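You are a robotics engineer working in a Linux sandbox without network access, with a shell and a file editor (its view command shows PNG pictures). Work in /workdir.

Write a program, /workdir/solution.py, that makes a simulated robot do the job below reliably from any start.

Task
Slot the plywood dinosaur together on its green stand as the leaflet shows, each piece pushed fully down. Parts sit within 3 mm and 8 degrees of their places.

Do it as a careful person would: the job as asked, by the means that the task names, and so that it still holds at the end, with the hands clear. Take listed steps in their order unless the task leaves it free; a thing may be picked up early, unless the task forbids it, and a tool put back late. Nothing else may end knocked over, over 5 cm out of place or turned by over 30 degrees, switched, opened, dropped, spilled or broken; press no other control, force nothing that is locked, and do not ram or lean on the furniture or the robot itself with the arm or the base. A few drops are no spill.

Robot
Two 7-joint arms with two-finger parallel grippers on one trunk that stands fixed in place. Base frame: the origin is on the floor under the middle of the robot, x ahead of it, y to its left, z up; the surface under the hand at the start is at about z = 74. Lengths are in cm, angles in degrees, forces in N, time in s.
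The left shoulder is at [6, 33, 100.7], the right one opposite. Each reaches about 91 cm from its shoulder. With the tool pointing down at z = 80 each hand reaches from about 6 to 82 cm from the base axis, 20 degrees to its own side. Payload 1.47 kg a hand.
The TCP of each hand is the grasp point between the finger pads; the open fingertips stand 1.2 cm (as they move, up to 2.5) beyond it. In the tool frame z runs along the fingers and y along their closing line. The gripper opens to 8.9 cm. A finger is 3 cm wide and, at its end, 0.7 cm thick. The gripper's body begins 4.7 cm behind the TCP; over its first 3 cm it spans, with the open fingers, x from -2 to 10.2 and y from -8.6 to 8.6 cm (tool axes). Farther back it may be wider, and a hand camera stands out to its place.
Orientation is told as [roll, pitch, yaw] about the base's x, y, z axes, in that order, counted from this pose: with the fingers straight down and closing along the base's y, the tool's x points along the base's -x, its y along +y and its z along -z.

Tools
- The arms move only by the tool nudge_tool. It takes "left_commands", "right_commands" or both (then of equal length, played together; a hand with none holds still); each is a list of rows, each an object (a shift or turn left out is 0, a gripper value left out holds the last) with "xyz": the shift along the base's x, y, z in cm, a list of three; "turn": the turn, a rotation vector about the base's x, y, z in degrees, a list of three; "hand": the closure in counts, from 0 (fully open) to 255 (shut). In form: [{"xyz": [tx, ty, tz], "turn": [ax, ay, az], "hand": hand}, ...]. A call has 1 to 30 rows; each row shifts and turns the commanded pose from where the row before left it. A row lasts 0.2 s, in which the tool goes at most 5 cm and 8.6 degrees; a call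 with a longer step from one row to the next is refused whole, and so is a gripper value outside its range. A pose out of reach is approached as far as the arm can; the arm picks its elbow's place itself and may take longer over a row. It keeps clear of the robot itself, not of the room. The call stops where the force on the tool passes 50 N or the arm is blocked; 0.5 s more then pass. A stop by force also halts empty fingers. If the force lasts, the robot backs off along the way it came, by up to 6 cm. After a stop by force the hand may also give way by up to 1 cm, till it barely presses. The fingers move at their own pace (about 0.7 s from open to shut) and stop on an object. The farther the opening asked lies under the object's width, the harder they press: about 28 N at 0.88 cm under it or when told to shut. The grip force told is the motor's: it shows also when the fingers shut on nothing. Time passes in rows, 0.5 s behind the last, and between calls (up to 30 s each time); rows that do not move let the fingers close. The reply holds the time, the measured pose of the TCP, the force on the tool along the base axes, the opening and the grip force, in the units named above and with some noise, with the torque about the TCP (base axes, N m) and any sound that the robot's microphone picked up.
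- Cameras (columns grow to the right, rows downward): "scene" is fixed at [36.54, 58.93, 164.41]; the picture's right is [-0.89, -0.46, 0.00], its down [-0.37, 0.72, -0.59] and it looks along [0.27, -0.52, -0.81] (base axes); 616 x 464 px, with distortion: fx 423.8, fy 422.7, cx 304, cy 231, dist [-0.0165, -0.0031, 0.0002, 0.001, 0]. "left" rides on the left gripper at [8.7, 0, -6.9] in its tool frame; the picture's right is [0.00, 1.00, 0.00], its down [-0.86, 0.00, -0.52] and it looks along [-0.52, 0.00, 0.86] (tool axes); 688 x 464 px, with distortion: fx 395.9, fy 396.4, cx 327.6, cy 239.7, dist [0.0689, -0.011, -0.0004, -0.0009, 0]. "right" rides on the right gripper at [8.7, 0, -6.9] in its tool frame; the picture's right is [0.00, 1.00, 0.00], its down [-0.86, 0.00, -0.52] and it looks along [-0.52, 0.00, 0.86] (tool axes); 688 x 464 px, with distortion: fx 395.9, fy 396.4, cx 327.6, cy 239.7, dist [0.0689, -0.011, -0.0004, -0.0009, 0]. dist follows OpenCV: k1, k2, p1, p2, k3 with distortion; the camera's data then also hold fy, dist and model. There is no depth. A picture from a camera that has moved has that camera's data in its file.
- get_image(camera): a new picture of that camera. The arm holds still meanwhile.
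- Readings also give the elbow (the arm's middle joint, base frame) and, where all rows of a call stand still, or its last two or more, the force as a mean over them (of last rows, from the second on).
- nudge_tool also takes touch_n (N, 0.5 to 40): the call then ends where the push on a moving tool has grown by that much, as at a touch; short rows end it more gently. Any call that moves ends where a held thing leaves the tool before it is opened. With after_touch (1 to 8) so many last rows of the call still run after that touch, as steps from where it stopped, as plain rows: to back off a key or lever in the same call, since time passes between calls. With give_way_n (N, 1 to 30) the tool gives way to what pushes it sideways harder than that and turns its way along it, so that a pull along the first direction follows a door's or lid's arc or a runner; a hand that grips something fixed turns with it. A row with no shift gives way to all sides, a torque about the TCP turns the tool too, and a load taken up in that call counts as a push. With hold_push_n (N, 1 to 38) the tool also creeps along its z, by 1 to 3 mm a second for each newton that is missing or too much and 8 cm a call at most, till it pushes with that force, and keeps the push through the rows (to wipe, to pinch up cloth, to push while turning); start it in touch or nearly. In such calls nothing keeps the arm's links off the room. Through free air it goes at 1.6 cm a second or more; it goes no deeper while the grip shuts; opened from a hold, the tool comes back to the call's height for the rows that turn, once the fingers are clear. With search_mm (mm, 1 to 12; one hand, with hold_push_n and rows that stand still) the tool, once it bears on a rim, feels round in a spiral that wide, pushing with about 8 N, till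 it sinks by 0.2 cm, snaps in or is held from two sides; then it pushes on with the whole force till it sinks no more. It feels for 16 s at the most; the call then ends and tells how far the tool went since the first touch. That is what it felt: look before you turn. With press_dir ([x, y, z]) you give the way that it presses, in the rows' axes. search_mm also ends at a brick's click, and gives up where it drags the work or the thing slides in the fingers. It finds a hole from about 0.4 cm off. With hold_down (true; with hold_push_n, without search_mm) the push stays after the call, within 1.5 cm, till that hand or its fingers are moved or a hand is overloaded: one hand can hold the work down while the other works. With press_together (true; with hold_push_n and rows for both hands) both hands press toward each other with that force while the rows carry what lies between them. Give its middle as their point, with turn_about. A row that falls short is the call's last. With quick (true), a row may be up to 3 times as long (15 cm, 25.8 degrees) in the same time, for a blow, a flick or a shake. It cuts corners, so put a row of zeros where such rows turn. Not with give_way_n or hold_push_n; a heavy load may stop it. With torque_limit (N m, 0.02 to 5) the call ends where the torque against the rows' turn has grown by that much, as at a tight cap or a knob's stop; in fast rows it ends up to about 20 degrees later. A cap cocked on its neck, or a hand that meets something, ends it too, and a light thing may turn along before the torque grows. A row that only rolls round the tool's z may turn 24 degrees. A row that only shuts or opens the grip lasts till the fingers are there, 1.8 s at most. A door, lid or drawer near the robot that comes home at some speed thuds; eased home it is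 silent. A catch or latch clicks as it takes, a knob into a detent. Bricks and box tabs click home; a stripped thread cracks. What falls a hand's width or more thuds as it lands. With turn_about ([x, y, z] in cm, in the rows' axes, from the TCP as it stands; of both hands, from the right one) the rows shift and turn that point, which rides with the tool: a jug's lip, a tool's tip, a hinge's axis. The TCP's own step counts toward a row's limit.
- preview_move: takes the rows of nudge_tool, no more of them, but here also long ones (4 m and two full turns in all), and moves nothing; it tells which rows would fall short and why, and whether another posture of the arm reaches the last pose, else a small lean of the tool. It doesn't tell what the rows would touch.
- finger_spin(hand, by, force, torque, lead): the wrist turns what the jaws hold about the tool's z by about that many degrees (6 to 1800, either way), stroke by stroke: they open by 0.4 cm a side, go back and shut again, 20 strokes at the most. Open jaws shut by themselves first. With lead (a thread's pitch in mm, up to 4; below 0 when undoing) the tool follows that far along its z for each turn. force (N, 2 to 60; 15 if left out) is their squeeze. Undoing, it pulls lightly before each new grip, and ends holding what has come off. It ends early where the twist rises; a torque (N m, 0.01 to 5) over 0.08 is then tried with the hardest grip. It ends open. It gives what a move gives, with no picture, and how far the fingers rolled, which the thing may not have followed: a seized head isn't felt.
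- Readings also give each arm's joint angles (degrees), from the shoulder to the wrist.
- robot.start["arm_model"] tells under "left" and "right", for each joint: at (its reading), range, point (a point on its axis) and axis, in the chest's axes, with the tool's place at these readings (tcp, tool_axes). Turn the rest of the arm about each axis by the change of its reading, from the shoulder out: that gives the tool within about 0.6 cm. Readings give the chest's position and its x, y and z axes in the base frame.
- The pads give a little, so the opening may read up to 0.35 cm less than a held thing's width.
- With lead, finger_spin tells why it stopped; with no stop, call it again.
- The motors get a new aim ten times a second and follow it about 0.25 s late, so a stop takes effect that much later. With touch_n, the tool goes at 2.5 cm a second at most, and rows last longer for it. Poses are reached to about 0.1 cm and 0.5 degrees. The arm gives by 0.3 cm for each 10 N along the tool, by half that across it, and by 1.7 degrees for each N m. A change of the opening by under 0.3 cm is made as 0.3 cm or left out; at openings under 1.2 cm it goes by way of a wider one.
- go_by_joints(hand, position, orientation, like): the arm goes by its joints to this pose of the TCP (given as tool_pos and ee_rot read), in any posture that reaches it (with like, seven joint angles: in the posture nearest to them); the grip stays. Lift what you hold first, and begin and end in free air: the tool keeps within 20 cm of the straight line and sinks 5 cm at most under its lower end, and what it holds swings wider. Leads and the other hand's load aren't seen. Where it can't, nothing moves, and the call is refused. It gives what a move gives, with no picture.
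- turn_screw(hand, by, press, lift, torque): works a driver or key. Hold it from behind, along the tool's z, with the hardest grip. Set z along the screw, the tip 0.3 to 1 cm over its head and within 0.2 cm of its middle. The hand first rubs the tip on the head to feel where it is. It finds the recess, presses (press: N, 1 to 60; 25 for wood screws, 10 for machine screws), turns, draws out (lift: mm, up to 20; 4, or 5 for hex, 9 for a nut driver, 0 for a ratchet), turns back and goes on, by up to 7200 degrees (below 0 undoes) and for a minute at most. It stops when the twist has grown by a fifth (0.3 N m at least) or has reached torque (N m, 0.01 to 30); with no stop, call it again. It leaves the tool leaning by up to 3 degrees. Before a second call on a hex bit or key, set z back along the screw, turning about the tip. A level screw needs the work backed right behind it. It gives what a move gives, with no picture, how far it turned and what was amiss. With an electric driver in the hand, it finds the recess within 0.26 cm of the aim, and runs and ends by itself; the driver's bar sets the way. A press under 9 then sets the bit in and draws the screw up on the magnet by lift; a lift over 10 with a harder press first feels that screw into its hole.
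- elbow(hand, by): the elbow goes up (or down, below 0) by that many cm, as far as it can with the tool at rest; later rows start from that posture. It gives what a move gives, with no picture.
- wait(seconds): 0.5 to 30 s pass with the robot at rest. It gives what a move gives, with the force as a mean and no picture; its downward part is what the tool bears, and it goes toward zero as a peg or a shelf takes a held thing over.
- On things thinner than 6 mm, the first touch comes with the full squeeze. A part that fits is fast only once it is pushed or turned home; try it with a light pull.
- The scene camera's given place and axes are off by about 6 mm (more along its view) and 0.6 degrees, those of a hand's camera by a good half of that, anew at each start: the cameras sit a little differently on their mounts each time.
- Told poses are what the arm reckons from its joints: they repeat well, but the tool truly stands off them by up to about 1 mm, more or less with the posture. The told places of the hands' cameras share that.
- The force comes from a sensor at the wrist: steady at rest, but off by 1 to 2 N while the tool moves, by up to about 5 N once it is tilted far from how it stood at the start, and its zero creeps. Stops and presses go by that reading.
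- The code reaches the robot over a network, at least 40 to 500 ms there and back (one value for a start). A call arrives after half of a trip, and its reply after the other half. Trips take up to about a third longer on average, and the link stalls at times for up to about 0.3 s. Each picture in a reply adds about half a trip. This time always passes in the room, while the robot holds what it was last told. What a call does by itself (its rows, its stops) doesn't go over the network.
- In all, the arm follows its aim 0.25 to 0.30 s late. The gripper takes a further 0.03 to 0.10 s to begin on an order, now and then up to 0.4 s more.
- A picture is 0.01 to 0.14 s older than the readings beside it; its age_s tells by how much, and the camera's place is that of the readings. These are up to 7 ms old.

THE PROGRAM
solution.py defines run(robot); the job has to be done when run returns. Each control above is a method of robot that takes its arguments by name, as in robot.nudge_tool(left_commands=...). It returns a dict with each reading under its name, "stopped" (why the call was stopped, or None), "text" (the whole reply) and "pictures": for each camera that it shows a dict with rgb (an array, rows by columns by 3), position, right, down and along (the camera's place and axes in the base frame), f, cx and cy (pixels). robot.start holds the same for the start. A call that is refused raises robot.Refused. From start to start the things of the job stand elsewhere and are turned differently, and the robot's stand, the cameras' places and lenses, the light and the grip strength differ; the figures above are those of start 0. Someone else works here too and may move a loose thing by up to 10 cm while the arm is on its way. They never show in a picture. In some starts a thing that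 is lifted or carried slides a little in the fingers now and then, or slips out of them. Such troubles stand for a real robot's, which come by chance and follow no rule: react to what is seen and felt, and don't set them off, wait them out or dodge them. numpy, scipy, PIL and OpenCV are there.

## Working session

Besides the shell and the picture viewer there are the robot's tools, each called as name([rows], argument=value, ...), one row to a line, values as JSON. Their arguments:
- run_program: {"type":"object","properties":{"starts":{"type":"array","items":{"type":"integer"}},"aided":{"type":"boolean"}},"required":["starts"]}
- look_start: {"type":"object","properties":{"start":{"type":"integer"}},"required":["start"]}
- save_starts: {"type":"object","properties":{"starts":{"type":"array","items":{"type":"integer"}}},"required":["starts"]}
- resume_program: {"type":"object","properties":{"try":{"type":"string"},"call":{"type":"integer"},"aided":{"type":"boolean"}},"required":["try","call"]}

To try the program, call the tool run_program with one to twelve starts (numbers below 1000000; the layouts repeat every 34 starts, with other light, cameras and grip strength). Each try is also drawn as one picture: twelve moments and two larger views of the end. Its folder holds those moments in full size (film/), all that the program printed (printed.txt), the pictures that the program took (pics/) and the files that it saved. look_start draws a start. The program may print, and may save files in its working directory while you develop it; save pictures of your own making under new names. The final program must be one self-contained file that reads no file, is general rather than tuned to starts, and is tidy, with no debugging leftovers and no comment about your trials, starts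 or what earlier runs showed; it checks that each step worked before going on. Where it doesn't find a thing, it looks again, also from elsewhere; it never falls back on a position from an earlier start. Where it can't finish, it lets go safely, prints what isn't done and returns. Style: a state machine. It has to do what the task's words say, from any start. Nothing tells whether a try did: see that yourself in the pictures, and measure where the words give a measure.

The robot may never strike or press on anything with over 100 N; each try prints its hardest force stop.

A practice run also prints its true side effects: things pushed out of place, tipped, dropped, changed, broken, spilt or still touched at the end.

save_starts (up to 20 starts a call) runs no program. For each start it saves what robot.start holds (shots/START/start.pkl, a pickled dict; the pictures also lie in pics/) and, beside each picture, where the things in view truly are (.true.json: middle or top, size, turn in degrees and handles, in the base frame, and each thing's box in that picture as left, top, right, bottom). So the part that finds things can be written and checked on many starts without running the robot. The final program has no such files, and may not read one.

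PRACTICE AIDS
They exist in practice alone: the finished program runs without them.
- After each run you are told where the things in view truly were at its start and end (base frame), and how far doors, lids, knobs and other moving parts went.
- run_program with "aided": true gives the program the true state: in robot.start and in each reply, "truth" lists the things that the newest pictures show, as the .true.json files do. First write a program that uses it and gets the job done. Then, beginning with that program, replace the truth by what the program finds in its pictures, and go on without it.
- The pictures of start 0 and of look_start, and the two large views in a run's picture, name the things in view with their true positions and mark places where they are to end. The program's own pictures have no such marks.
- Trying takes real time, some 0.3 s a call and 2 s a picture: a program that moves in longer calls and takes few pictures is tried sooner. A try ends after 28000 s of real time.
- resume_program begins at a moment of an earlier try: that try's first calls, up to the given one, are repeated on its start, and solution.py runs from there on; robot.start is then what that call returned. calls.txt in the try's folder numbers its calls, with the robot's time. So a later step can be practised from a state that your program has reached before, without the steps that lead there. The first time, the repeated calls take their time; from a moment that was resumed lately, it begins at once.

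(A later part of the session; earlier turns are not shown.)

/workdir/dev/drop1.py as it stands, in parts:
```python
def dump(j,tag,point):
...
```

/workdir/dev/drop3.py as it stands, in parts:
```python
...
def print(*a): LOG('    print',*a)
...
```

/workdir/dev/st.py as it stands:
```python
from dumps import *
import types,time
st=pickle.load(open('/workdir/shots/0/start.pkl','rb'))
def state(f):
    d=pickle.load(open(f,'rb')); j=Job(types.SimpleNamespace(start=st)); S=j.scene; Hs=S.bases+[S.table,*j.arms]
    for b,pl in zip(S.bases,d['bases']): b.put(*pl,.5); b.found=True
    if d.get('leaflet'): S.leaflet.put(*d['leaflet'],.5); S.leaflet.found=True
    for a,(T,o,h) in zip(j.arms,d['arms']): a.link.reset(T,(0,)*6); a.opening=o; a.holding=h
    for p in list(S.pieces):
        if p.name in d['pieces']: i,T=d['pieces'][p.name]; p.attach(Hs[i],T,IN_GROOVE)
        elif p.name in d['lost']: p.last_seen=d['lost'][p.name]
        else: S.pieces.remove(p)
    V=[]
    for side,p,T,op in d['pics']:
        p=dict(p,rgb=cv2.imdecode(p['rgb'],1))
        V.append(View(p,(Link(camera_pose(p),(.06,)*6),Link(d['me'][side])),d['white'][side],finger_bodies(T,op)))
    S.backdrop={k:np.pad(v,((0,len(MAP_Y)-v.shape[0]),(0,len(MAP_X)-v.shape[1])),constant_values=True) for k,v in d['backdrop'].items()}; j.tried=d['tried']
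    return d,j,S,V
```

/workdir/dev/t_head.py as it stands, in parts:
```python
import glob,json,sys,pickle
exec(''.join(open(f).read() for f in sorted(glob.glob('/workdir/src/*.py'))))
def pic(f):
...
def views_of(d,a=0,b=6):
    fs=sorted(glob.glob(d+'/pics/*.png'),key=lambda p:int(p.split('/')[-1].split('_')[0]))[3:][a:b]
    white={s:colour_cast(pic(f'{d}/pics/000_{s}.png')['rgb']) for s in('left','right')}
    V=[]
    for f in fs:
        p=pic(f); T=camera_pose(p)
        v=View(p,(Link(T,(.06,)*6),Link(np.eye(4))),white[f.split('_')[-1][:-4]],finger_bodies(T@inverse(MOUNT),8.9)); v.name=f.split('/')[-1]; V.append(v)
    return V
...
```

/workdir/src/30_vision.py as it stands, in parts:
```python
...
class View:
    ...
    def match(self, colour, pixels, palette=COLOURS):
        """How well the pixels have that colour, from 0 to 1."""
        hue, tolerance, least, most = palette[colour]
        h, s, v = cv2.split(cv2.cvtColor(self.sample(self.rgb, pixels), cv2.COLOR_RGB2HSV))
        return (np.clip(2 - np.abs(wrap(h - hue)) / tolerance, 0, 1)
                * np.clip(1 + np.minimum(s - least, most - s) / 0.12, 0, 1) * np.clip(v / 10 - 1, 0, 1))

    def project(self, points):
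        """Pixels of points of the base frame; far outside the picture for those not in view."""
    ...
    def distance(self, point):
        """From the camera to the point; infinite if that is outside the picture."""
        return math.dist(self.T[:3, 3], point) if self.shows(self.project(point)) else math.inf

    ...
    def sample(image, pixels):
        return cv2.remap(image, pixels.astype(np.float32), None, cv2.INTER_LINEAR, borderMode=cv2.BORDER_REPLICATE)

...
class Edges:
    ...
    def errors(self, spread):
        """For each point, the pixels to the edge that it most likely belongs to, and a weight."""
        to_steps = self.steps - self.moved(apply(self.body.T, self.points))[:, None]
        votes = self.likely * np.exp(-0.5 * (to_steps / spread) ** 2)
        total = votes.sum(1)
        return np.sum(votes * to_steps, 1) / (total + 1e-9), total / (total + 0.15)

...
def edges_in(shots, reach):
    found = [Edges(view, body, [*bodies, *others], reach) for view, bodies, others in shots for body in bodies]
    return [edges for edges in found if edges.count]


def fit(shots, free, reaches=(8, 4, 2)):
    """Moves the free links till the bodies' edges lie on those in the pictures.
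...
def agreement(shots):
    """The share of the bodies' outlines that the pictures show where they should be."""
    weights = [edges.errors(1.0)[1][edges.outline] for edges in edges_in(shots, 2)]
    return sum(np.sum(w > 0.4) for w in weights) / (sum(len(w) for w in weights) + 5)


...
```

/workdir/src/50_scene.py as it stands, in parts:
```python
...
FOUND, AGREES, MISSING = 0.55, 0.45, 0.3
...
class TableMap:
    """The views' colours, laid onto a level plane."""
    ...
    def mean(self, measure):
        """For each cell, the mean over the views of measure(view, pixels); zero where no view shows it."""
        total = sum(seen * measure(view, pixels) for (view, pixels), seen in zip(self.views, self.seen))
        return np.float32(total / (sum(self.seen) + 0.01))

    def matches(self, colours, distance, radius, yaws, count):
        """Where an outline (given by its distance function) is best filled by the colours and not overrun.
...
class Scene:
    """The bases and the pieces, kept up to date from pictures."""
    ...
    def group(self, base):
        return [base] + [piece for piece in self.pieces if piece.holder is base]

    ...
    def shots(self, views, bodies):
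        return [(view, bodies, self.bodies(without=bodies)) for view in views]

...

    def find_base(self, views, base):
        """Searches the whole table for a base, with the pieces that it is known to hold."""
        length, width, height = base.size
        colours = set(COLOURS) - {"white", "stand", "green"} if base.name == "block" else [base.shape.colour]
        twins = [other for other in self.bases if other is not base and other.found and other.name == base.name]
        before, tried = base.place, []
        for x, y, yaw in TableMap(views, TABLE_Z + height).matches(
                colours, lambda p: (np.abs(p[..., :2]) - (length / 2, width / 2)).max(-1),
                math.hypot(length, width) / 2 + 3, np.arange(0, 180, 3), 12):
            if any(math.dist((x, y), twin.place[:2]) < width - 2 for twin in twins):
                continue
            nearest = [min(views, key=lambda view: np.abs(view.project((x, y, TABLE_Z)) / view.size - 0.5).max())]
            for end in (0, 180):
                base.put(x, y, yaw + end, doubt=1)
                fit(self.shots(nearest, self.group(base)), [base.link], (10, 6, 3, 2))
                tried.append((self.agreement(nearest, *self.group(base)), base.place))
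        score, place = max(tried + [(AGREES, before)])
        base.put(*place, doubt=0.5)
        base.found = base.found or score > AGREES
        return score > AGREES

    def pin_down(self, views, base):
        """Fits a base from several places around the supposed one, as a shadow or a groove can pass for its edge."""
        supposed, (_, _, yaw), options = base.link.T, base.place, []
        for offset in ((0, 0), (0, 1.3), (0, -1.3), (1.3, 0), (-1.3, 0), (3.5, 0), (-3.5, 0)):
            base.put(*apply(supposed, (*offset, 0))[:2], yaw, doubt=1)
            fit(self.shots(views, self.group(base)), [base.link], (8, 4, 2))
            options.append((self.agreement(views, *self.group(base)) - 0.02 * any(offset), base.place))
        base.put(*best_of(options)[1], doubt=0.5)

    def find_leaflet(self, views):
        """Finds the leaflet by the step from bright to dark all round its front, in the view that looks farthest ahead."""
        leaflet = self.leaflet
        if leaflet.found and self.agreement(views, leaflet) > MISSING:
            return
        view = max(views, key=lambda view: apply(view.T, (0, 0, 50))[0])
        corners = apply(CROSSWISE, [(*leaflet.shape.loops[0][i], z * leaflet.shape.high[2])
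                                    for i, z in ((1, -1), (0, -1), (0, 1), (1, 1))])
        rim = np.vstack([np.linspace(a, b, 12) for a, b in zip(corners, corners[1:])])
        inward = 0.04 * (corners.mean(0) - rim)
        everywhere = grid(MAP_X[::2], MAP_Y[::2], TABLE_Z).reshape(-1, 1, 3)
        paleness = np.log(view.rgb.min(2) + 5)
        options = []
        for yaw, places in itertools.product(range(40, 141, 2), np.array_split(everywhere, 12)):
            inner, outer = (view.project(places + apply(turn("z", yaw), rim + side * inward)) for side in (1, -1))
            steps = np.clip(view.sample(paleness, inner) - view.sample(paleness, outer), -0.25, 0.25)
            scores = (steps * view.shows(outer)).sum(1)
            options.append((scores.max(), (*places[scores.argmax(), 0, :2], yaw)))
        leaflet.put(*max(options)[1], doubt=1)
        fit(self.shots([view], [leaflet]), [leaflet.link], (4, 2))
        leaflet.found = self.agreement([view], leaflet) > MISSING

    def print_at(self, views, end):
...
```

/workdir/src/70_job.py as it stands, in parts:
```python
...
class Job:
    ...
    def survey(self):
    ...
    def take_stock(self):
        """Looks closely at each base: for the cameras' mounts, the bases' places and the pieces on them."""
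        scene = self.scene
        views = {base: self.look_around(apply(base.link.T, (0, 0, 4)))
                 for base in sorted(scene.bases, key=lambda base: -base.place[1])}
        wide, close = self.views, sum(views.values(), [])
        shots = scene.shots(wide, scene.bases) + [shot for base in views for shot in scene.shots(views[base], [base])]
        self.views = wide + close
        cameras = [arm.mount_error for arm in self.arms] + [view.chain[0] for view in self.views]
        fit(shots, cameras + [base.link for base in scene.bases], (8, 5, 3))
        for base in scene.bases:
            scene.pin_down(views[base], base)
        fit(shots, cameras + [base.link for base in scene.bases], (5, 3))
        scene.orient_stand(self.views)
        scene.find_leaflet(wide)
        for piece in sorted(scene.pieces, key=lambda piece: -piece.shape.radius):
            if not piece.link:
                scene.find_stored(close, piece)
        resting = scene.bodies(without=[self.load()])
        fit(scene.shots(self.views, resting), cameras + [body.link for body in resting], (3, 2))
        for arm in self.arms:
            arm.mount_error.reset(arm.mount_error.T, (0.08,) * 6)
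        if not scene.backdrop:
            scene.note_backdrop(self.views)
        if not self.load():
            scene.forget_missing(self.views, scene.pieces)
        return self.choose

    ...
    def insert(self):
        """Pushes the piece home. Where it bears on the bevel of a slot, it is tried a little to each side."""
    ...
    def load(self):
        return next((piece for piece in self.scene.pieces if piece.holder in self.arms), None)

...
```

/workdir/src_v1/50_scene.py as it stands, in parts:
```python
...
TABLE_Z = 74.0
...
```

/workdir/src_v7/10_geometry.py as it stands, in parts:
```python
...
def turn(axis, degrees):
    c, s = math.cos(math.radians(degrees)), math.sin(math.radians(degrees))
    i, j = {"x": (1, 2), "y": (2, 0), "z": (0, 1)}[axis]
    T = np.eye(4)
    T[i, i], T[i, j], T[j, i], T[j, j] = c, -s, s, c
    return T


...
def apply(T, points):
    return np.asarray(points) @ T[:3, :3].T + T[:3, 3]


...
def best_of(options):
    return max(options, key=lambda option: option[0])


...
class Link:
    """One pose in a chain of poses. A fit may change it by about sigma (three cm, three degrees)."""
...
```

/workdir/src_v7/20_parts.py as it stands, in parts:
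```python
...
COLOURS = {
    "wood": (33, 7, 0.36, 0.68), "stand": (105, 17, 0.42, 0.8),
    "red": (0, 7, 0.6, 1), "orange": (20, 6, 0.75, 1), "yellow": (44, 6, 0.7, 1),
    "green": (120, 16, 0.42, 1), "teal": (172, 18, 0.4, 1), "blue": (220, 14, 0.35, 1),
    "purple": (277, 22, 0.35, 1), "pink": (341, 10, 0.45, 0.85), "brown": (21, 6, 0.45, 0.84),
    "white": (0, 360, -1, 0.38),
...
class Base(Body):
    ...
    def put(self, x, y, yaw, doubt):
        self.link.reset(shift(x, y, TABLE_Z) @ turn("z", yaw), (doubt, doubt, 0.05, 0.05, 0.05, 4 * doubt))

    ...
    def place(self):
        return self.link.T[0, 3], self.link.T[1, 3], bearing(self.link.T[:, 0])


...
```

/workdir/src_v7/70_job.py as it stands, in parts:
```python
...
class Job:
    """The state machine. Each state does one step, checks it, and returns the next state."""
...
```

```bash
cd /workdir && cat dev/t_base.py; cat dev/mkset.py | head -30; ls; ls sets 2>/dev/null | head -3
```

```text
from st import *
def survey_views(dirn,n=6):
    fs=sorted(glob.glob(dirn+'/pics/*.png')); W={s:colour_cast(loadpic(f'{dirn}/pics/000_{s}.png')['rgb']) for s in('left','right')}
    V=[]; j=Job(types.SimpleNamespace(start=st))
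    for f in [f for f in fs if '/000_' not in f and len(os.path.basename(f).split('_')[0])==3][:n]:
        p=loadpic(f); C=camera_pose(p)
        V.append(View(p,(Link(C,(.06,)*6),Link(np.eye(4))),W[f.split('_')[-1][:-4]],finger_bodies(C@inverse(j.arms[0].mount),8.9)))
    return j,V,W
if __name__=='__main__':
    j,V,W=survey_views('runs/'+sys.argv[1]); print(W); S=j.scene
    for b in S.bases: print(b.name,S.find_base(V,b),np.array(b.place))
    has,lacks=TableMap(V,TABLE_Z+2.2).share(set(COLOURS) - {"white", "stand", "green"})
    m=cv2.resize(np.uint8(np.repeat(has.T[::-1,::-1,None],3,2)*255),tuple(V[0].size))
    cv2.imwrite('view/a.png',mont([plain(V[5]),plain(V[0]),m,cv2.imread('runs/'+sys.argv[1]+'/pics/000_left.png')],2,0,.8))
# builds fitted scenes from the first survey of each run
from t_base import *
import re
def stock(dirn):
    log=open(dirn+'/log.txt').read()
    n=int(re.search(r'\[(\d+) \d+s\] choose',log).group(1)); log=log[:log.index('] choose')]
    calls=[l for l in open(dirn+'/calls.txt')]
    fs=sorted(f for f in glob.glob(dirn+'/pics/*.png') if '/000_' not in f and len(os.path.basename(f).split('_')[0])==3)
    k=sum(int(os.path.basename(f)[:3])<=n+12 for f in fs)
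    j,V,W=survey_views(dirn,min(k,20)); S=j.scene
    nums=lambda s:[float(x) for x in re.findall(r'-?\d+\.\d*(?:e[-+]\d+)?',s)]
    m=nums(re.findall(r'mounts (.*)',log)[-1])[12:]
    for b,pl in zip(S.bases,np.reshape(m,(4,3))): b.put(*pl,.5); b.found=True
    for v in V: v.chain[0].reset(v.chain[0].T,(.25,)*6)
    cams=[v.chain[0] for v in V]
    fit(S.shots(V,S.bases),cams,(10,6,3))
    for p in sorted(S.pieces,key=lambda p:-p.shape.radius):
        r=re.findall('find_stored '+p.name+' (.*)',log)[-1]
        if r=='None': continue
        pos=nums(r)[:3]
        c=sorted(S.parking_places(p),key=lambda bs:math.dist((bs[0].link.T@bs[1])[:3,3],pos))[0]
        p.attach(*c,IN_GROOVE)
    for p in sorted(S.pieces,key=lambda p:-p.shape.radius):
        if not p.holder:
            o=[]
            for c in S.parking_places(p):
                p.attach(*c,IN_GROOVE); fit(S.shots(V,[p]),[p.link],(5,2)); o.append((S.agreement(V,p),c))
            p.attach(*best_of(o)[1],IN_GROOVE)
    fit(S.shots(V,S.bodies()),cams+[b.link for b in S.bodies()],(5,3,2))
    return j,V,W
build.sh
data
dev
keep
pics
runs
shots
solution.py
src
src_v1
src_v2
src_v3
src_v4
src_v5
src_v6
src_v7
start0
view
```

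```bash
cd /workdir && export OMP_NUM_THREADS=1 OPENBLAS_NUM_THREADS=1; sed -i "s#glob.glob('/workdir/src/\*.py')#glob.glob('/workdir/'+__import__('os').environ.get('SRC','src')+'/*.py')#" dev/t_head.py; cat > dev/t_regress.py <<'E'
import sys,os,re; sys.path.insert(0,'/workdir/dev')
from t_head import *
out={}
for d in sorted(glob.glob('runs/*'))[::-1]:
    if not os.path.exists(d+'/pics/000_left.png') or not re.match(sys.argv[2],d[5:]): continue
    me={s:Link(np.eye(4),(.25,)*6) for s in('left','right')}
    V=views_of(d,0,22)
    for v in V: v.chain=(v.chain[0],me[v.name.split('_')[1][:-4]])
    J=Job.__new__(Job); J.scene=S=Scene(); J.arms=[types.SimpleNamespace(mount_error=me[s]) for s in me]
    W=iter([[v] for v in V[:6]]); J.look_at=lambda *a:next(W)
    J.look_around=lambda p:[v for v in V[6:] if np.linalg.norm(v.project(p)-v.centre)<60 and abs(v.distance(p)-36)<5]
    try: J.survey(); J.take_stock()
    except Trouble as e: print(d,e,flush=True); continue
    out[d]=dict(stand=S.stand.place,leaf=S.leaflet.found and S.leaflet.place,pieces=[p.middle if p.holder else None for p in S.pieces],ag=[S.agreement(J.views,b) for b in S.bases+S.pieces])
    print(d,np.round(S.stand.place,1),bool(S.leaflet.found),[p.name for p in S.pieces if not p.holder],round(min(out[d]['ag']),2),flush=True)
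    pickle.dump(out,open(sys.argv[1],'wb'))
E
(python3 dev/t_regress.py /tmp/reg8.pkl '036|037|041' > /tmp/reg8.txt 2>&1; SRC=src_v7 python3 dev/t_regress.py /tmp/reg7.pkl '036|037|041' > /tmp/reg7.txt 2>&1); tail -3 /tmp/reg7.txt
```

```text
Still running in the background as job /tmp/bash_jobs.1000/02c6575edb7f (pid 5623).
```

```bash
cat /tmp/reg8.txt; sleep 570
```

```text
runs/041_start498 [ 70.1  15.7 132.4] True [] 0.76
runs/041_start492 [ 57.2  30.8 -85.3] True [] 0.81
runs/041_start479 [  72.8   30.7 -106.9] True [] 0.8
runs/041_start478 [ 57.   14.5 -75.4] True [] 0.74
runs/041_start477 [ 64.2  30.4 -99.8] False [] 0.75
runs/041_start476 [ 60.6   9.5 -74.2] True [] 0.83
runs/041_start475 [ 66.1  10.1 -87.3] True [] 0.86
runs/041_start474 [  70.9   19.7 -104.2] True [] 0.87
runs/041_start473 [ 72.4  31.5 -87.3] True [] 0.8
runs/041_start472 [ 64.2  20.5 -84.6] True [] 0.74
runs/041_start471 [ 65.7  30.2 -97.5] True [] 0.84
runs/041_start470 [ 55.8  25.9 -81.3] True ['hind legs', 'backbone', 'green rib', 'yellow rib', 'pink rib', 'blue rib', 'frill'] 0.0
runs/037_start469 [ 71.6  23.9 -99.7] True [] 0.89
runs/037_start468 [ 62.   20.5 -98.7] True [] 0.81
runs/037_start467 [ 57.9  26.3 -94.9] True [] 0.83
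runs/037_start466 [ 67.6   9.3 120.2] True [] 0.68
runs/037_start465 [ 57.5  21.  -90.6] True [] 0.81
runs/037_start464 [ 70.2  15.6 132.2] True [] 0.72
runs/037_start463 [ 70.7  16.3 -87.3] True [] 0.72
runs/037_start462 [ 63.4  24.6 -85.3] True [] 0.78
runs/037_start461 [ 65.   10.8 -96.2] True [] 0.79
runs/037_start460 [ 58.4  21.8 -88.3] True [] 0.82
runs/037_start459 [ 59.7  30.  -98.8] True [] 0.82
runs/037_start458 [ 57.2  30.8 -85.2] True [] 0.81
runs/036_start457 [ 68.9  20.4 -77.2] True [] 0.85
runs/036_start456 [ 68.6  15.5 -88.7] True [] 0.77
runs/036_start455 [ 55.2  31.3 -94.1] True [] 0.86
runs/036_start454 [ 72.3  14.5 -98.4] True [] 0.76
runs/036_start453 [ 60.   15.5 -99.1] True [] 0.88
runs/036_start452 [ 66.7  19.2 -85.8] True [] 0.79
runs/036_start451 [ 67.1  19.9 -84. ] True [] 0.83
runs/036_start450 [ 60.7  24.3 -84.5] True [] 0.65
runs/036_start449 [  70.1   24.7 -104.9] True [] 0.81
runs/036_start448 [ 57.4  16.3 -83.5] True [] 0.71
runs/036_start447 [ 68.1  19.5 -77. ] True [] 0.76
runs/036_start446 [ 65.2  31.5 -86.5] True [] 0.79
```

```bash
cd /workdir && grep -E "477|470" /tmp/reg7.txt; python3 - <<'E'
import pickle,numpy as np
a,b=(pickle.load(open(f'/tmp/reg{k}.pkl','rb')) for k in(7,8))
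D=[];A=[]
for d in a:
    if '470' in d: continue
    D.append((np.abs(np.subtract(a[d]['stand'],b[d]['stand'])).max(),np.abs(np.subtract(a[d]['pieces'],b[d]['pieces'])).max(),np.abs(np.subtract(a[d]['leaf'] or (0,0,0),b[d]['leaf'] or (0,0,0))).max()))
    A.append(np.subtract(b[d]['ag'],a[d]['ag']))
print(np.max(D,0).round(3),np.mean(A).round(4),np.min(A).round(3),np.max(A).round(3))
E
```

```text
runs/041_start477 [ 64.2  30.4 -99.8] False [] 0.75
runs/041_start470 the block was not found
[0.002 0.012 0.008] -0.0014 -0.019 0.012
```

```bash
cd /workdir && export OMP_NUM_THREADS=1 OPENBLAS_NUM_THREADS=1; cat > /tmp/l477.py <<'E'
import sys; sys.path.insert(0,'/workdir/dev')
from t_head import *
V=views_of('runs/041_start477'); S=Scene(); S.find_leaflet(V); L=S.leaflet
view=max(V,key=lambda view: apply(view.T,(0,0,50))[0]); print(L.place,[round(S.agreement([v],L),2) for v in V])
ims=[]
for v in (view,V[3]):
    im=np.uint8(np.clip(v.rgb[:,:,::-1],0,255)).copy()
    for e in edges_in([(v,[L],[])],2):
        for q,k in zip(e.pixels,e.errors(1.)[1]): cv2.circle(im,tuple(np.round(q).astype(int).tolist()),1,(0,255,0) if k>.4 else (0,0,255),-1)
    ims.append(im)
cv2.imwrite('view/l477.png',np.hstack(ims))
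E
python3 /tmp/l477.py; grep -h -i -o '{[^{]*leaflet[^}]*}' shots/1/pics/*scene*.true.json | head -2; python3 -c "
import json,glob
for t in json.load(open(glob.glob('/workdir/shots/1/**/*scene*.true.json',recursive=True)[0])):
    if 'leaf' in t['name'] or 'card' in t['name']: print(t)"
```

```text
(np.float64(90.79921178122595), np.float64(42.27319302151763), 98.24850484106899) [0.0, 0.0, 0.0, np.float64(0.72), np.float64(0.75), np.float64(0.4)]Traceback (most recent call last):
  File "<string>", line 4, in <module>
    if 'leaf' in t['name'] or 'card' in t['name']: print(t)
                 ~^^^^^^^^
TypeError: string indices must be integers, not 'str'
```

View /workdir/view/l477.png

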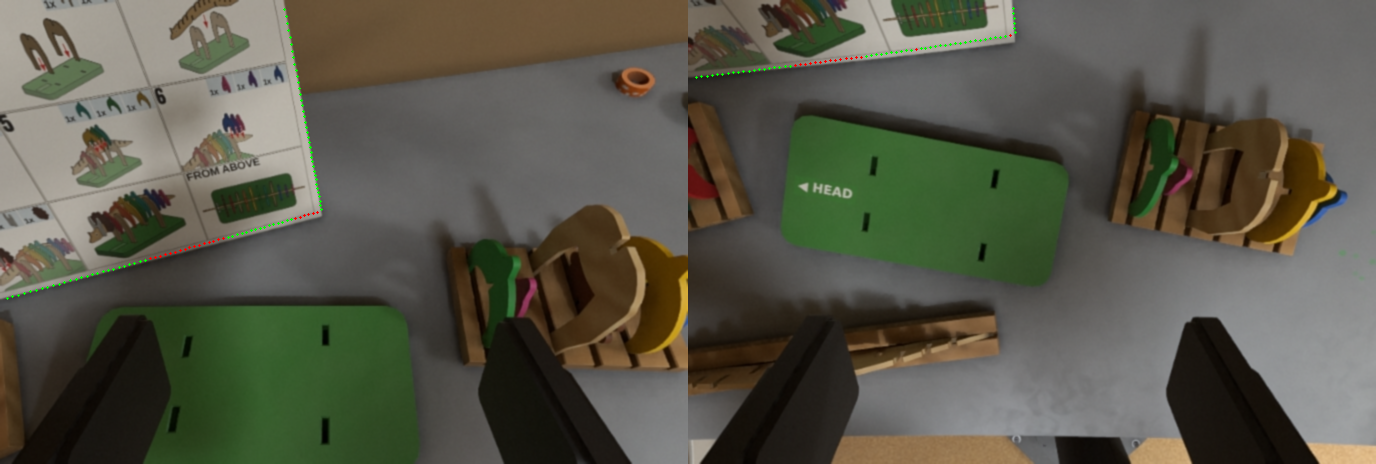

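```bash
cd /workdir && export OMP_NUM_THREADS=1 OPENBLAS_NUM_THREADS=1; cat > /tmp/l477b.py <<'E'
import sys; sys.path.insert(0,'/workdir/dev')
import t_head
from t_head import *
d='runs/041_start477'
me={s:Link(np.eye(4),(.25,)*6) for s in('left','right')}
V=views_of(d,0,22)
for v in V: v.chain=(v.chain[0],me[v.name.split('_')[1][:-4]])
S=Scene()
for b in S.bases: S.find_base(V[:6],b)
fit(S.shots(V,S.bases),list(me.values())+[v.chain[0] for v in V]+[b.link for b in S.bases],(8,5,3))
def spy(*a,**k):
    if isinstance(a[0],list) and len(a[0])>500: global O; O=sorted(a[0])[::-1]
    return max(*a,**k)
t_head.max=spy
S.find_leaflet(V[:6]); L=S.leaflet
for s,p in O[:10]:
    L.put(*p,1); fit(S.shots([V[4]],[L]),[L.link],(4,2)); print(round(s,2),np.array(p),np.round(L.place,1),round(S.agreement([V[4]],L),2),round(S.agreement(V[:6],L),2))
E
python3 /tmp/l477b.py
```

```text
4.75 [90. 42. 98.] [90.1 42.2 97.5] 0.95 0.94
4.67 [82. 17. 84.] [81.6 17.3 82.1] 0.23 0.21
4.53 [82. 19. 76.] [81.6 18.4 79.8] 0.31 0.41
4.41 [ 90.  43. 100.] [90.1 43.  99.6] 0.78 0.6
4.39 [90. 42. 96.] [90.1 42.2 97.5] 0.95 0.94
4.08 [71. 12. 90.] [71.5 12.  90. ] 0.34 0.2
3.98 [83. 26. 80.] [82.9 25.8 80.3] 0.33 0.43
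3.97 [81. 17. 82.] [80.7 16.8 83.2] 0.15 0.21
3.93 [83. 17. 88.] [82.4 16.9 87.7] 0.16 0.17
3.82 [81. 15. 82.] [81.1 14.8 84.6] 0.2 0.21
```

```bash
cd /workdir && export OMP_NUM_THREADS=1 OPENBLAS_NUM_THREADS=1; python3 - <<'E'
def sub(f,a,b):
    s=open(f).read(); assert s.count(a)==1,(f,a,s.count(a)); open(f,'w').write(s.replace(a,b))
F='src/50_scene.py'
sub(F,'''    def find_base(self, views, base):
''','''    def try_place(self, views, base, place, reaches):
        """Fits a base, beginning at that place. Tells how well it and its pieces agree with the views, and where."""
        base.put(*place, doubt=1)
        fit(self.shots(views, self.group(base)), [base.link], reaches)
        return self.agreement(views, *self.group(base)), base.place

    def find_base(self, views, base):
''')
sub(F,'''            for end in (0, 180):
                base.put(x, y, yaw + end, doubt=1)
                fit(self.shots(nearest, self.group(base)), [base.link], (10, 6, 3, 2))
                tried.append((self.agreement(nearest, *self.group(base)), base.place))
''','''            tried += [self.try_place(nearest, base, (x, y, yaw + end), (10, 6, 3, 2)) for end in (0, 180)]
''')
sub(F,'''            base.put(*apply(supposed, (*offset, 0))[:2], yaw, doubt=1)
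            fit(self.shots(views, self.group(base)), [base.link], (8, 4, 2))
            options.append((self.agreement(views, *self.group(base)) - 0.02 * any(offset), base.place))
''','''            score, place = self.try_place(views, base, (*apply(supposed, (*offset, 0))[:2], yaw), (8, 4, 2))
            options.append((score - 0.02 * any(offset), place))
''')
sub(F,'''        leaflet.put(*max(options)[1], doubt=1)
        fit(self.shots([view], [leaflet]), [leaflet.link], (4, 2))
        leaflet.found = self.agreement([view], leaflet) > MISSING
''','''        score, place = max(self.try_place([view], leaflet, place, (4, 2)) for _, place in sorted(options)[-12:])
        leaflet.put(*place, doubt=0.5)
        leaflet.found = score > MISSING
''')
E
cat > dev/t_bases.py <<'E'
import sys,os,re; sys.path.insert(0,'/workdir/dev')
from t_head import *
T=[]; _t=Scene.try_place
def tp(*a): r=_t(*a); T.append(r); return r
Scene.try_place=tp
for d in sorted(glob.glob('runs/*'))[::-1]:
    if not os.path.exists(d+'/pics/000_left.png') or not os.path.exists(d+'/pics/000_right.png') or d[5:8] in('039','040'): continue
    V=views_of(d); S=Scene(); o=[]
    for b in S.bases+[S.leaflet]:
        T.clear(); S.find_leaflet(V) if b is S.leaflet else S.find_base(V,b)
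        top=max(T); rank=min(i for i,t in enumerate(T) if math.dist(t[1][:2],top[1][:2])<1 and t[0]>top[0]-.1)
        other=max([t[0] for t in T if math.dist(t[1][:2],top[1][:2])>5],default=0)
        o.append(f'{top[0]:.2f}/{other:.2f} #{rank//(1+(b is not S.leaflet)):<2d}')
    print(d[5:],*o,flush=True)
E
timeout 575 python3 dev/t_bases.py
```

```text
042_start474 0.98/0.54 #0  0.98/0.74 #0  0.85/0.83 #0  0.83/0.23 #0  0.81/0.50 #7 
041_start498 0.98/0.49 #0  0.80/0.63 #0  0.87/0.86 #0  0.86/0.51 #0  0.77/0.00 #8 
041_start492 0.95/0.49 #0  0.74/0.39 #5  0.85/0.66 #1  0.66/0.22 #0  0.82/0.45 #8 
041_start479 0.96/0.44 #0  0.87/0.62 #0  0.86/0.55 #0  0.55/0.23 #0  0.79/0.30 #4 
041_start478 0.98/0.39 #0  0.93/0.67 #0  0.94/0.88 #0  0.88/0.19 #0  0.85/0.33 #1 
041_start477 0.98/0.50 #0  0.96/0.76 #0  0.87/0.72 #1  0.72/0.31 #0  0.75/0.42 #1 
041_start476 0.98/0.38 #0  0.79/0.65 #0  0.77/0.72 #0  0.72/0.16 #0  0.83/0.28 #3 
041_start475 0.98/0.55 #0  0.83/0.61 #0  0.88/0.75 #1  0.75/0.47 #0  0.86/0.48 #8 
041_start474 0.98/0.54 #0  0.98/0.79 #0  0.86/0.82 #0  0.82/0.24 #0  0.84/0.38 #8 
041_start473 0.97/0.40 #0  0.78/0.70 #0  0.77/0.76 #0  0.76/0.23 #0  0.95/0.58 #9 
041_start472 0.98/0.50 #0  0.86/0.71 #0  0.89/0.85 #0  0.85/0.27 #0  0.79/0.41 #9 
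041_start471 0.98/0.55 #0  0.84/0.67 #0  0.83/0.69 #0  0.69/0.34 #1  0.78/0.36 #8 
041_start470 0.98/0.50 #0  0.46/0.39 #1  0.76/0.70 #0  0.70/0.18 #1  0.60/0.24 #7 
038_start459 0.98/0.50 #0  0.72/0.55 #0  0.71/0.69 #2  0.69/0.31 #0  0.79/0.35 #11
038_start458 0.98/0.42 #0  0.86/0.67 #0  0.81/0.62 #1  0.62/0.30 #0  0.69/0.36 #10
037_start469 0.98/0.54 #0  0.88/0.64 #0  0.92/0.75 #0  0.75/0.39 #0  0.95/0.27 #9 
037_start468 0.98/0.45 #0  0.97/0.66 #0  0.91/0.71 #0  0.71/0.18 #0  0.82/0.49 #9 
037_start467 0.98/0.49 #0  0.95/0.77 #0  0.92/0.69 #0  0.69/0.14 #0  0.84/0.33 #8 
037_start466 0.98/0.49 #0  0.87/0.66 #0  0.89/0.84 #1  0.84/0.29 #0  0.76/0.39 #7 
037_start465 0.98/0.54 #0  0.84/0.69 #0  0.87/0.79 #0  0.79/0.46 #0  0.81/0.50 #9 
037_start464 0.98/0.44 #0  0.97/0.75 #0  0.86/0.77 #0  0.77/0.27 #0  0.96/0.00 #11
037_start463 0.98/0.50 #0  0.98/0.72 #0  0.90/0.87 #1  0.87/0.30 #0  0.87/0.35 #9 
037_start462 0.98/0.56 #0  0.87/0.70 #0  0.92/0.71 #0  0.71/0.35 #0  0.91/0.49 #9 
037_start461 0.98/0.50 #0  0.82/0.66 #0  0.84/0.74 #1  0.74/0.25 #0  0.75/0.50 #5 
037_start460 0.98/0.54 #0  0.89/0.64 #0  0.91/0.79 #0  0.79/0.20 #0  0.83/0.27 #9 
037_start459 0.98/0.50 #0  0.72/0.56 #0  0.74/0.69 #2  0.69/0.29 #0  0.78/0.37 #11
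037_start458 0.98/0.44 #0  0.83/0.67 #0  0.82/0.65 #1  0.65/0.45 #0  0.71/0.34 #11
036_start457 0.98/0.43 #0  0.87/0.64 #1  0.88/0.80 #0  0.80/0.27 #0  0.90/0.56 #7 
036_start456 0.98/0.50 #0  0.93/0.66 #0  0.81/0.74 #1  0.74/0.27 #0  0.86/0.00 #5 
036_start455 0.93/0.43 #0  0.75/0.61 #0  0.81/0.66 #2  0.66/0.21 #0  0.71/0.23 #7 
036_start454 0.97/0.53 #0  0.83/0.65 #0  0.84/0.83 #0  0.83/0.22 #0  0.92/0.31 #10
036_start453 0.98/0.42 #0  0.87/0.72 #0  0.90/0.86 #0  0.86/0.14 #0  0.71/0.39 #9 
036_start452 0.98/0.49 #0  0.92/0.70 #0  0.95/0.76 #0  0.76/0.28 #0  0.75/0.57 #11
036_start451 0.98/0.51 #0  0.84/0.69 #0  0.91/0.82 #0  0.82/0.24 #0  0.89/0.54 #8 
036_start450 0.98/0.51 #0  0.95/0.67 #0  0.81/0.78 #0  0.78/0.25 #0  0.66/0.32 #6 
036_start449 0.98/0.39 #0  0.93/0.77 #0  0.91/0.73 #0  0.73/0.21 #0  0.89/0.00 #9 
036_start448 0.96/0.43 #0  0.82/0.63 #0  0.87/0.84 #1  0.84/0.50 #0  0.84/0.39 #10
036_start447 0.98/0.40 #0  0.82/0.70 #0  0.91/0.84 #0  0.84/0.55 #0  0.88/0.30 #10
036_start446 0.98/0.54 #0  0.91/0.69 #0  0.88/0.68 #1  0.68/0.33 #0  0.97/0.56 #10
035_start443 0.98/0.44 #0  0.98/0.72 #0  0.88/0.72 #1  0.72/0.24 #0  0.95/0.57 #10
035_start436 0.96/0.52 #0  0.69/0.60 #0  0.82/0.80 #0  0.80/0.42 #0  0.64/0.00 #2 
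035_start434 0.98/0.50 #0  0.97/0.65 #0  0.86/0.76 #0  0.76/0.25 #0  0.80/0.38 #4 
034_start442 0.98/0.46 #0  0.78/0.61 #0  0.88/0.76 #1  0.76/0.56 #0  0.74/0.22 #7 
034_start437 0.98/0.55 #0  0.87/0.66 #0  0.75/0.62 #0  0.62/0.32 #0  0.85/0.33 #10
033_start445 0.97/0.57 #0  0.93/0.60 #0  0.85/0.57 #0  0.57/0.25 #0  0.90/0.45 #7 
033_start444 0.98/0.48 #0  0.69/0.58 #0  0.93/0.86 #0  0.86/0.52 #0  0.82/0.27 #10
033_start443 0.98/0.44 #0  0.98/0.74 #0  0.86/0.71 #1  0.71/0.30 #0  0.95/0.58 #10
033_start442 0.98/0.40 #0  0.78/0.62 #0  0.90/0.74 #1  0.74/0.54 #0  0.70/0.33 #6 
033_start439 0.98/0.50 #0  0.94/0.75 #0  0.78/0.68 #1  0.68/0.21 #0  0.95/0.49 #9 
033_start437 0.98/0.55 #0  0.88/0.63 #0  0.77/0.65 #0  0.65/0.32 #0  0.87/0.59 #10
033_start436 0.97/0.52 #0  0.70/0.60 #0  0.83/0.80 #0  0.80/0.40 #0  0.64/0.00 #3 
033_start434 0.98/0.50 #0  0.97/0.67 #0  0.85/0.72 #0  0.72/0.20 #0  0.79/0.41 #5 
```

```bash
cd /workdir && export OMP_NUM_THREADS=1 OPENBLAS_NUM_THREADS=1; sed -i 's/leaflet.found = score > MISSING/leaflet.found = score > AGREES/' src/50_scene.py; cat > /tmp/b470b.py <<'E'
import sys; sys.path.insert(0,'/workdir/dev')
from t_head import *
ims=[]
for a in (0,6,12):
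    V=views_of('runs/041_start470',a,a+6); S=Scene(); L=S.bases[1]; print(S.find_base(V,L),np.round(L.place,1),[float(round(S.agreement([v],L),2)) for v in V])
    if a: continue
    for v in (V[2],V[3]):
        im=np.uint8(np.clip(255*(v.rgb[:,:,::-1]/255)**.7,0,255)).copy()
        for e in edges_in([(v,[L],[])],2):
            for q,k in zip(e.pixels[e.outline],e.errors(1.)[1][e.outline]): cv2.circle(im,tuple(np.round(q).astype(int).tolist()),1,(0,255,0) if k>.4 else (0,0,255),-1)
        ims.append(im)
cv2.imwrite('view/b470.png',np.hstack(ims))
E
python3 /tmp/b470b.py
```

```text
True [ 37.4  23.5 -88.6] [0.34, 0.22, 0.46, 0.31, 0.0, 0.25]
True [37.  36.4 91.3] [0.33, 0.39, 0.67, 0.51, 0.0, 0.37]
True [ 37.2  36.5 -88.7] [0.0, 0.7, 0.67, 0.55, 0.0, 0.51]
```

View /workdir/view/b470.png

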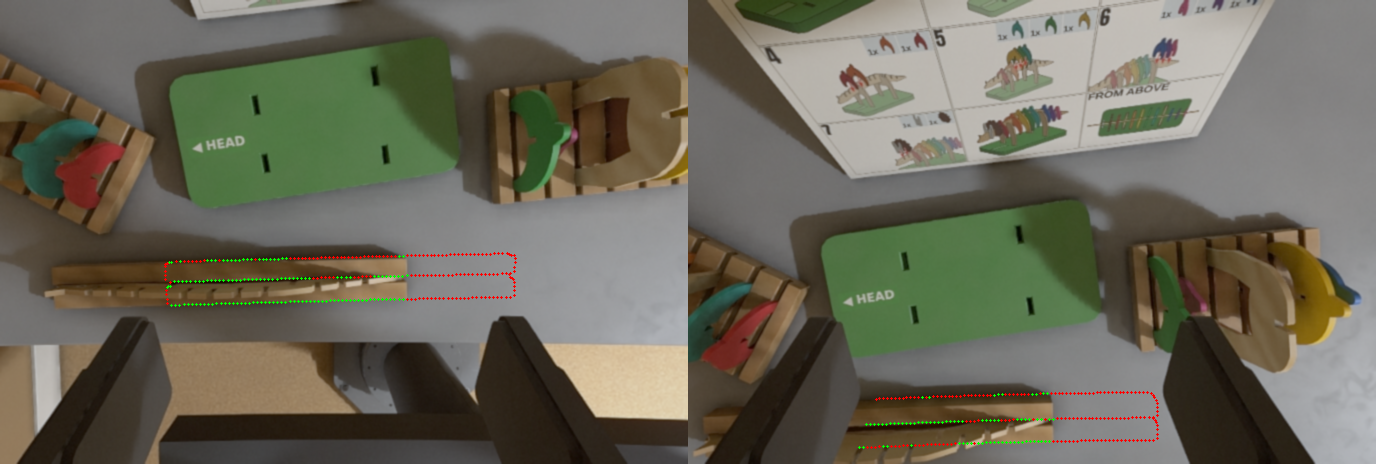

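```bash
cd /workdir && export OMP_NUM_THREADS=1 OPENBLAS_NUM_THREADS=1; cat > /tmp/b470c.py <<'E'
import sys; sys.path.insert(0,'/workdir/dev')
from t_head import *
_t=Scene.try_place
def tp(s,v,b,p,r_): r=_t(s,v,b,p,r_); print(v[0].name,np.round(p,1),'->',np.round(r[1],1),round(r[0],2)) if p[2]<180 else 0; return r
Scene.try_place=tp
V=views_of('runs/041_start470'); S=Scene(); S.find_base(V,S.bases[1])
M=TableMap(V,76.2); ims=[]
for colours in (['wood'],set(COLOURS) - {"white", "stand", "green"}):
    def strength(view, pixels):
        rgb = view.sample(view.rgb, pixels) + 1
        saturation = 1 - rgb.min(-1) / rgb.max(-1)
        return np.max([view.match(colour, pixels) for colour in colours], 0) * np.clip((saturation - 0.28) / 0.27, 0, 1)
    ims.append(np.repeat(M.mean(strength)[...,None],3,2)*255)
ims.append(np.stack([M.mean(lambda v,p:v.sample(v.rgb,p)[...,k]) for k in(2,1,0)],-1)*1.5)
cv2.imwrite('view/b470.png',np.hstack([cv2.resize(np.uint8(np.clip(i,0,255)).transpose(1,0,2)[::-1,::-1],None,fx=1.4,fy=1.4) for i in ims]))
E
python3 /tmp/b470c.py
```

```text
014_left.png [39.5 36.  84. ] -> [39.5 36.3 83.8] 0.39
014_left.png [37.5 24.  96. ] -> [37.4 23.5 91.4] 0.46
021_left.png [59.5 60.  66. ] -> [59.7 60.9 62.3] 0.21
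014_left.png [41.5 46.5 69. ] -> [41.6 47.1 68.8] 0.2
021_left.png [55.5 50.5 66. ] -> [54.2 50.3 62.8] 0.24
010_right.png [50.  -0.5 96. ] -> [50.1 -0.5 96.3] 0.23
010_right.png [ 51.  -10.5  96. ] -> [ 51.2 -10.5  96.3] 0.23
014_left.png [36.5 36.5 96. ] -> [36.3 36.5 94.1] 0.33
021_left.png [ 69.  42. 168.] -> [ 69.5  41.7 168.2] 0.17
014_left.png [38.5 14.  93. ] -> [37.6 14.7 91.4] 0.31
021_left.png [65.  68.5 60. ] -> [65.1 70.3 60.3] 0.18
008_right.png [ 63. -52.   0.] -> [ 62.3 -53.   -0. ] 0.3
```

View /workdir/view/b470.png

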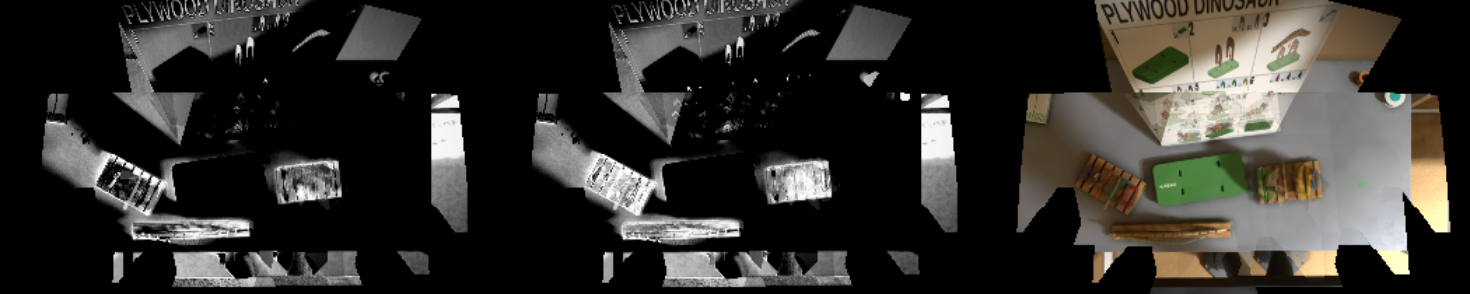

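```bash
cd /workdir && export OMP_NUM_THREADS=1 OPENBLAS_NUM_THREADS=1; python3 - <<'E'
def sub(f,a,b):
    s=open(f).read(); assert s.count(a)==1,(f,a,s.count(a)); open(f,'w').write(s.replace(a,b))
F='src/50_scene.py'
s=open(F).read()
i,j=s.index('    def find_base('),s.index('    def find_leaflet(')
s=s[:i]+'''    def try_around(self, views, base, place):
        """The best fit from several places around that one, as a shadow or a groove can pass for the base's edge."""
        options = []
        for offset in ((0, 0, 0), (0, 1.3, 0), (1.3, 0, 0), (3.5, 0, 0), (0, 0, 5)):
            step = apply(turn("z", place[2]), offset)
            for start in {tuple(place + step), tuple(place - step)}:
                score, fitted = self.try_place(views, base, start, (8, 4, 2))
                options.append((score - 0.02 * any(offset), fitted))
        return best_of(options)

    def find_base(self, views, base):
        """Searches the whole table for a base, with the pieces that it is known to hold."""
        def nearest(x, y):
            return [min(views, key=lambda view: np.abs(view.project((x, y, TABLE_Z)) / view.size - 0.5).max())]

        length, width, height = base.size
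        colours = ["stand"] if base is self.stand else set(COLOURS) - {"white", "stand", "green"}
        twins = [other for other in self.bases if other is not base and other.found and other.name == base.name]
        before, tried = base.place, []
        for x, y, yaw in TableMap(views, TABLE_Z + height).matches(
                colours, lambda p: (np.abs(p[..., :2]) - (length / 2, width / 2)).max(-1),
                math.hypot(length, width) / 2 + 3, np.arange(0, 180, 3), 16):
            if all(math.dist((x, y), twin.place[:2]) > width - 2 for twin in twins):
                tried.append(max(self.try_place(nearest(x, y), base, (x, y, yaw + end), (10, 6, 3, 2)) for end in (0, 180)))
        tried += [self.try_around(nearest(*place[:2]), base, place) for _, place in sorted(tried)[-4:]]
        score, place = max(tried + [(AGREES, before)])
        base.put(*place, doubt=0.5)
        base.found = base.found or score > AGREES
        return score > AGREES

'''+s[j:]
open(F,'w').write(s)
sub('src/70_job.py','''            scene.pin_down(views[base], base)
''','''            base.put(*scene.try_around(views[base], base, base.place)[1], doubt=0.5)
''')
E
sed -i 's|#{rank//(1+(b is not S.leaflet)):<2d}|#{rank:<2d}|' dev/t_bases.py; python3 dev/t_bases.py > /tmp/bases8.txt; python3 - <<'E'
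import re,numpy as np
R=[(l.split()[0],[float(x) for x in re.findall(r'\d\.\d\d',l)]) for l in open('/tmp/bases8.txt')]
A=np.array([r[1] for r in R]); print(len(A),'min best',A[:,::2].min(0),'min margin',(A[:,::2]-A[:,1::2]).min(0))
for l in open('/tmp/bases8.txt'):
    v=[float(x) for x in re.findall(r'\d\.\d\d',l)]
    if min(v[::2])<.68 or v[2]-v[3]<.12 or v[6]-v[7]<.2: print(l,end='')
E
```

```text
Still running in the background as job /tmp/bash_jobs.1000/92c79235c84c (pid 6087).
```

```bash
cat /tmp/bash_jobs.1000/92c79235c84c/stdout /tmp/bash_jobs.1000/92c79235c84c/stderr; grep 470 /tmp/bases8.txt
```

```text
52 min best [0.94 0.67 0.71 0.62 0.6 ] min margin [0.39 0.03 0.   0.09 0.18]
041_start492 0.95/0.55 #0  0.78/0.74 #0  0.85/0.69 #2  0.69/0.51 #0  0.82/0.45 #8 
041_start477 0.98/0.50 #0  0.96/0.92 #0  0.87/0.72 #2  0.72/0.50 #0  0.75/0.42 #1 
041_start476 0.98/0.52 #0  0.79/0.67 #0  0.77/0.72 #0  0.72/0.53 #0  0.83/0.28 #3 
041_start471 0.98/0.55 #0  0.86/0.73 #0  0.83/0.69 #0  0.69/0.58 #2  0.78/0.36 #8 
041_start470 0.98/0.59 #0  0.67/0.53 #0  0.76/0.72 #0  0.72/0.28 #2  0.60/0.24 #7 
038_start459 0.98/0.56 #0  0.72/0.63 #0  0.71/0.71 #0  0.71/0.48 #0  0.79/0.35 #11
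038_start458 0.98/0.56 #0  0.86/0.83 #0  0.81/0.62 #2  0.62/0.42 #0  0.69/0.36 #10
037_start467 0.98/0.54 #0  0.95/0.78 #0  0.92/0.69 #0  0.70/0.53 #0  0.84/0.33 #8 
037_start461 0.98/0.52 #0  0.82/0.71 #0  0.85/0.74 #2  0.74/0.42 #0  0.75/0.50 #5 
037_start459 0.98/0.50 #0  0.72/0.64 #0  0.74/0.69 #4  0.69/0.57 #0  0.78/0.37 #11
037_start458 0.98/0.57 #0  0.84/0.81 #0  0.82/0.65 #2  0.65/0.45 #0  0.71/0.34 #11
036_start455 0.94/0.43 #0  0.79/0.66 #0  0.81/0.67 #4  0.67/0.47 #0  0.71/0.23 #7 
036_start450 0.98/0.52 #0  0.96/0.76 #0  0.81/0.79 #0  0.79/0.44 #0  0.66/0.32 #6 
036_start447 0.98/0.53 #0  0.83/0.76 #55 0.92/0.84 #0  0.84/0.55 #0  0.88/0.30 #10
036_start446 0.98/0.54 #0  0.92/0.81 #0  0.88/0.68 #2  0.68/0.55 #0  0.97/0.56 #10
035_start443 0.98/0.54 #0  0.98/0.80 #0  0.88/0.72 #2  0.72/0.52 #0  0.95/0.57 #10
035_start436 0.96/0.53 #0  0.69/0.60 #0  0.83/0.82 #0  0.82/0.51 #0  0.64/0.00 #2 
034_start442 0.98/0.52 #0  0.78/0.71 #0  0.88/0.76 #2  0.76/0.56 #0  0.74/0.22 #7 
034_start437 0.98/0.55 #0  0.88/0.73 #0  0.75/0.63 #0  0.63/0.48 #0  0.85/0.33 #10
033_start444 0.98/0.51 #0  0.69/0.59 #0  0.93/0.86 #0  0.86/0.58 #0  0.82/0.27 #10
033_start442 0.98/0.52 #0  0.78/0.71 #0  0.90/0.74 #2  0.74/0.57 #0  0.70/0.33 #6 
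033_start439 0.98/0.55 #0  0.94/0.80 #0  0.78/0.69 #2  0.69/0.49 #0  0.95/0.49 #9 
033_start437 0.98/0.55 #0  0.88/0.73 #0  0.77/0.65 #0  0.65/0.56 #0  0.87/0.59 #10
033_start436 0.97/0.58 #0  0.70/0.61 #0  0.83/0.81 #0  0.81/0.50 #0  0.64/0.00 #3 
041_start470 0.98/0.59 #0  0.67/0.53 #0  0.76/0.72 #0  0.72/0.28 #2  0.60/0.24 #7 
```

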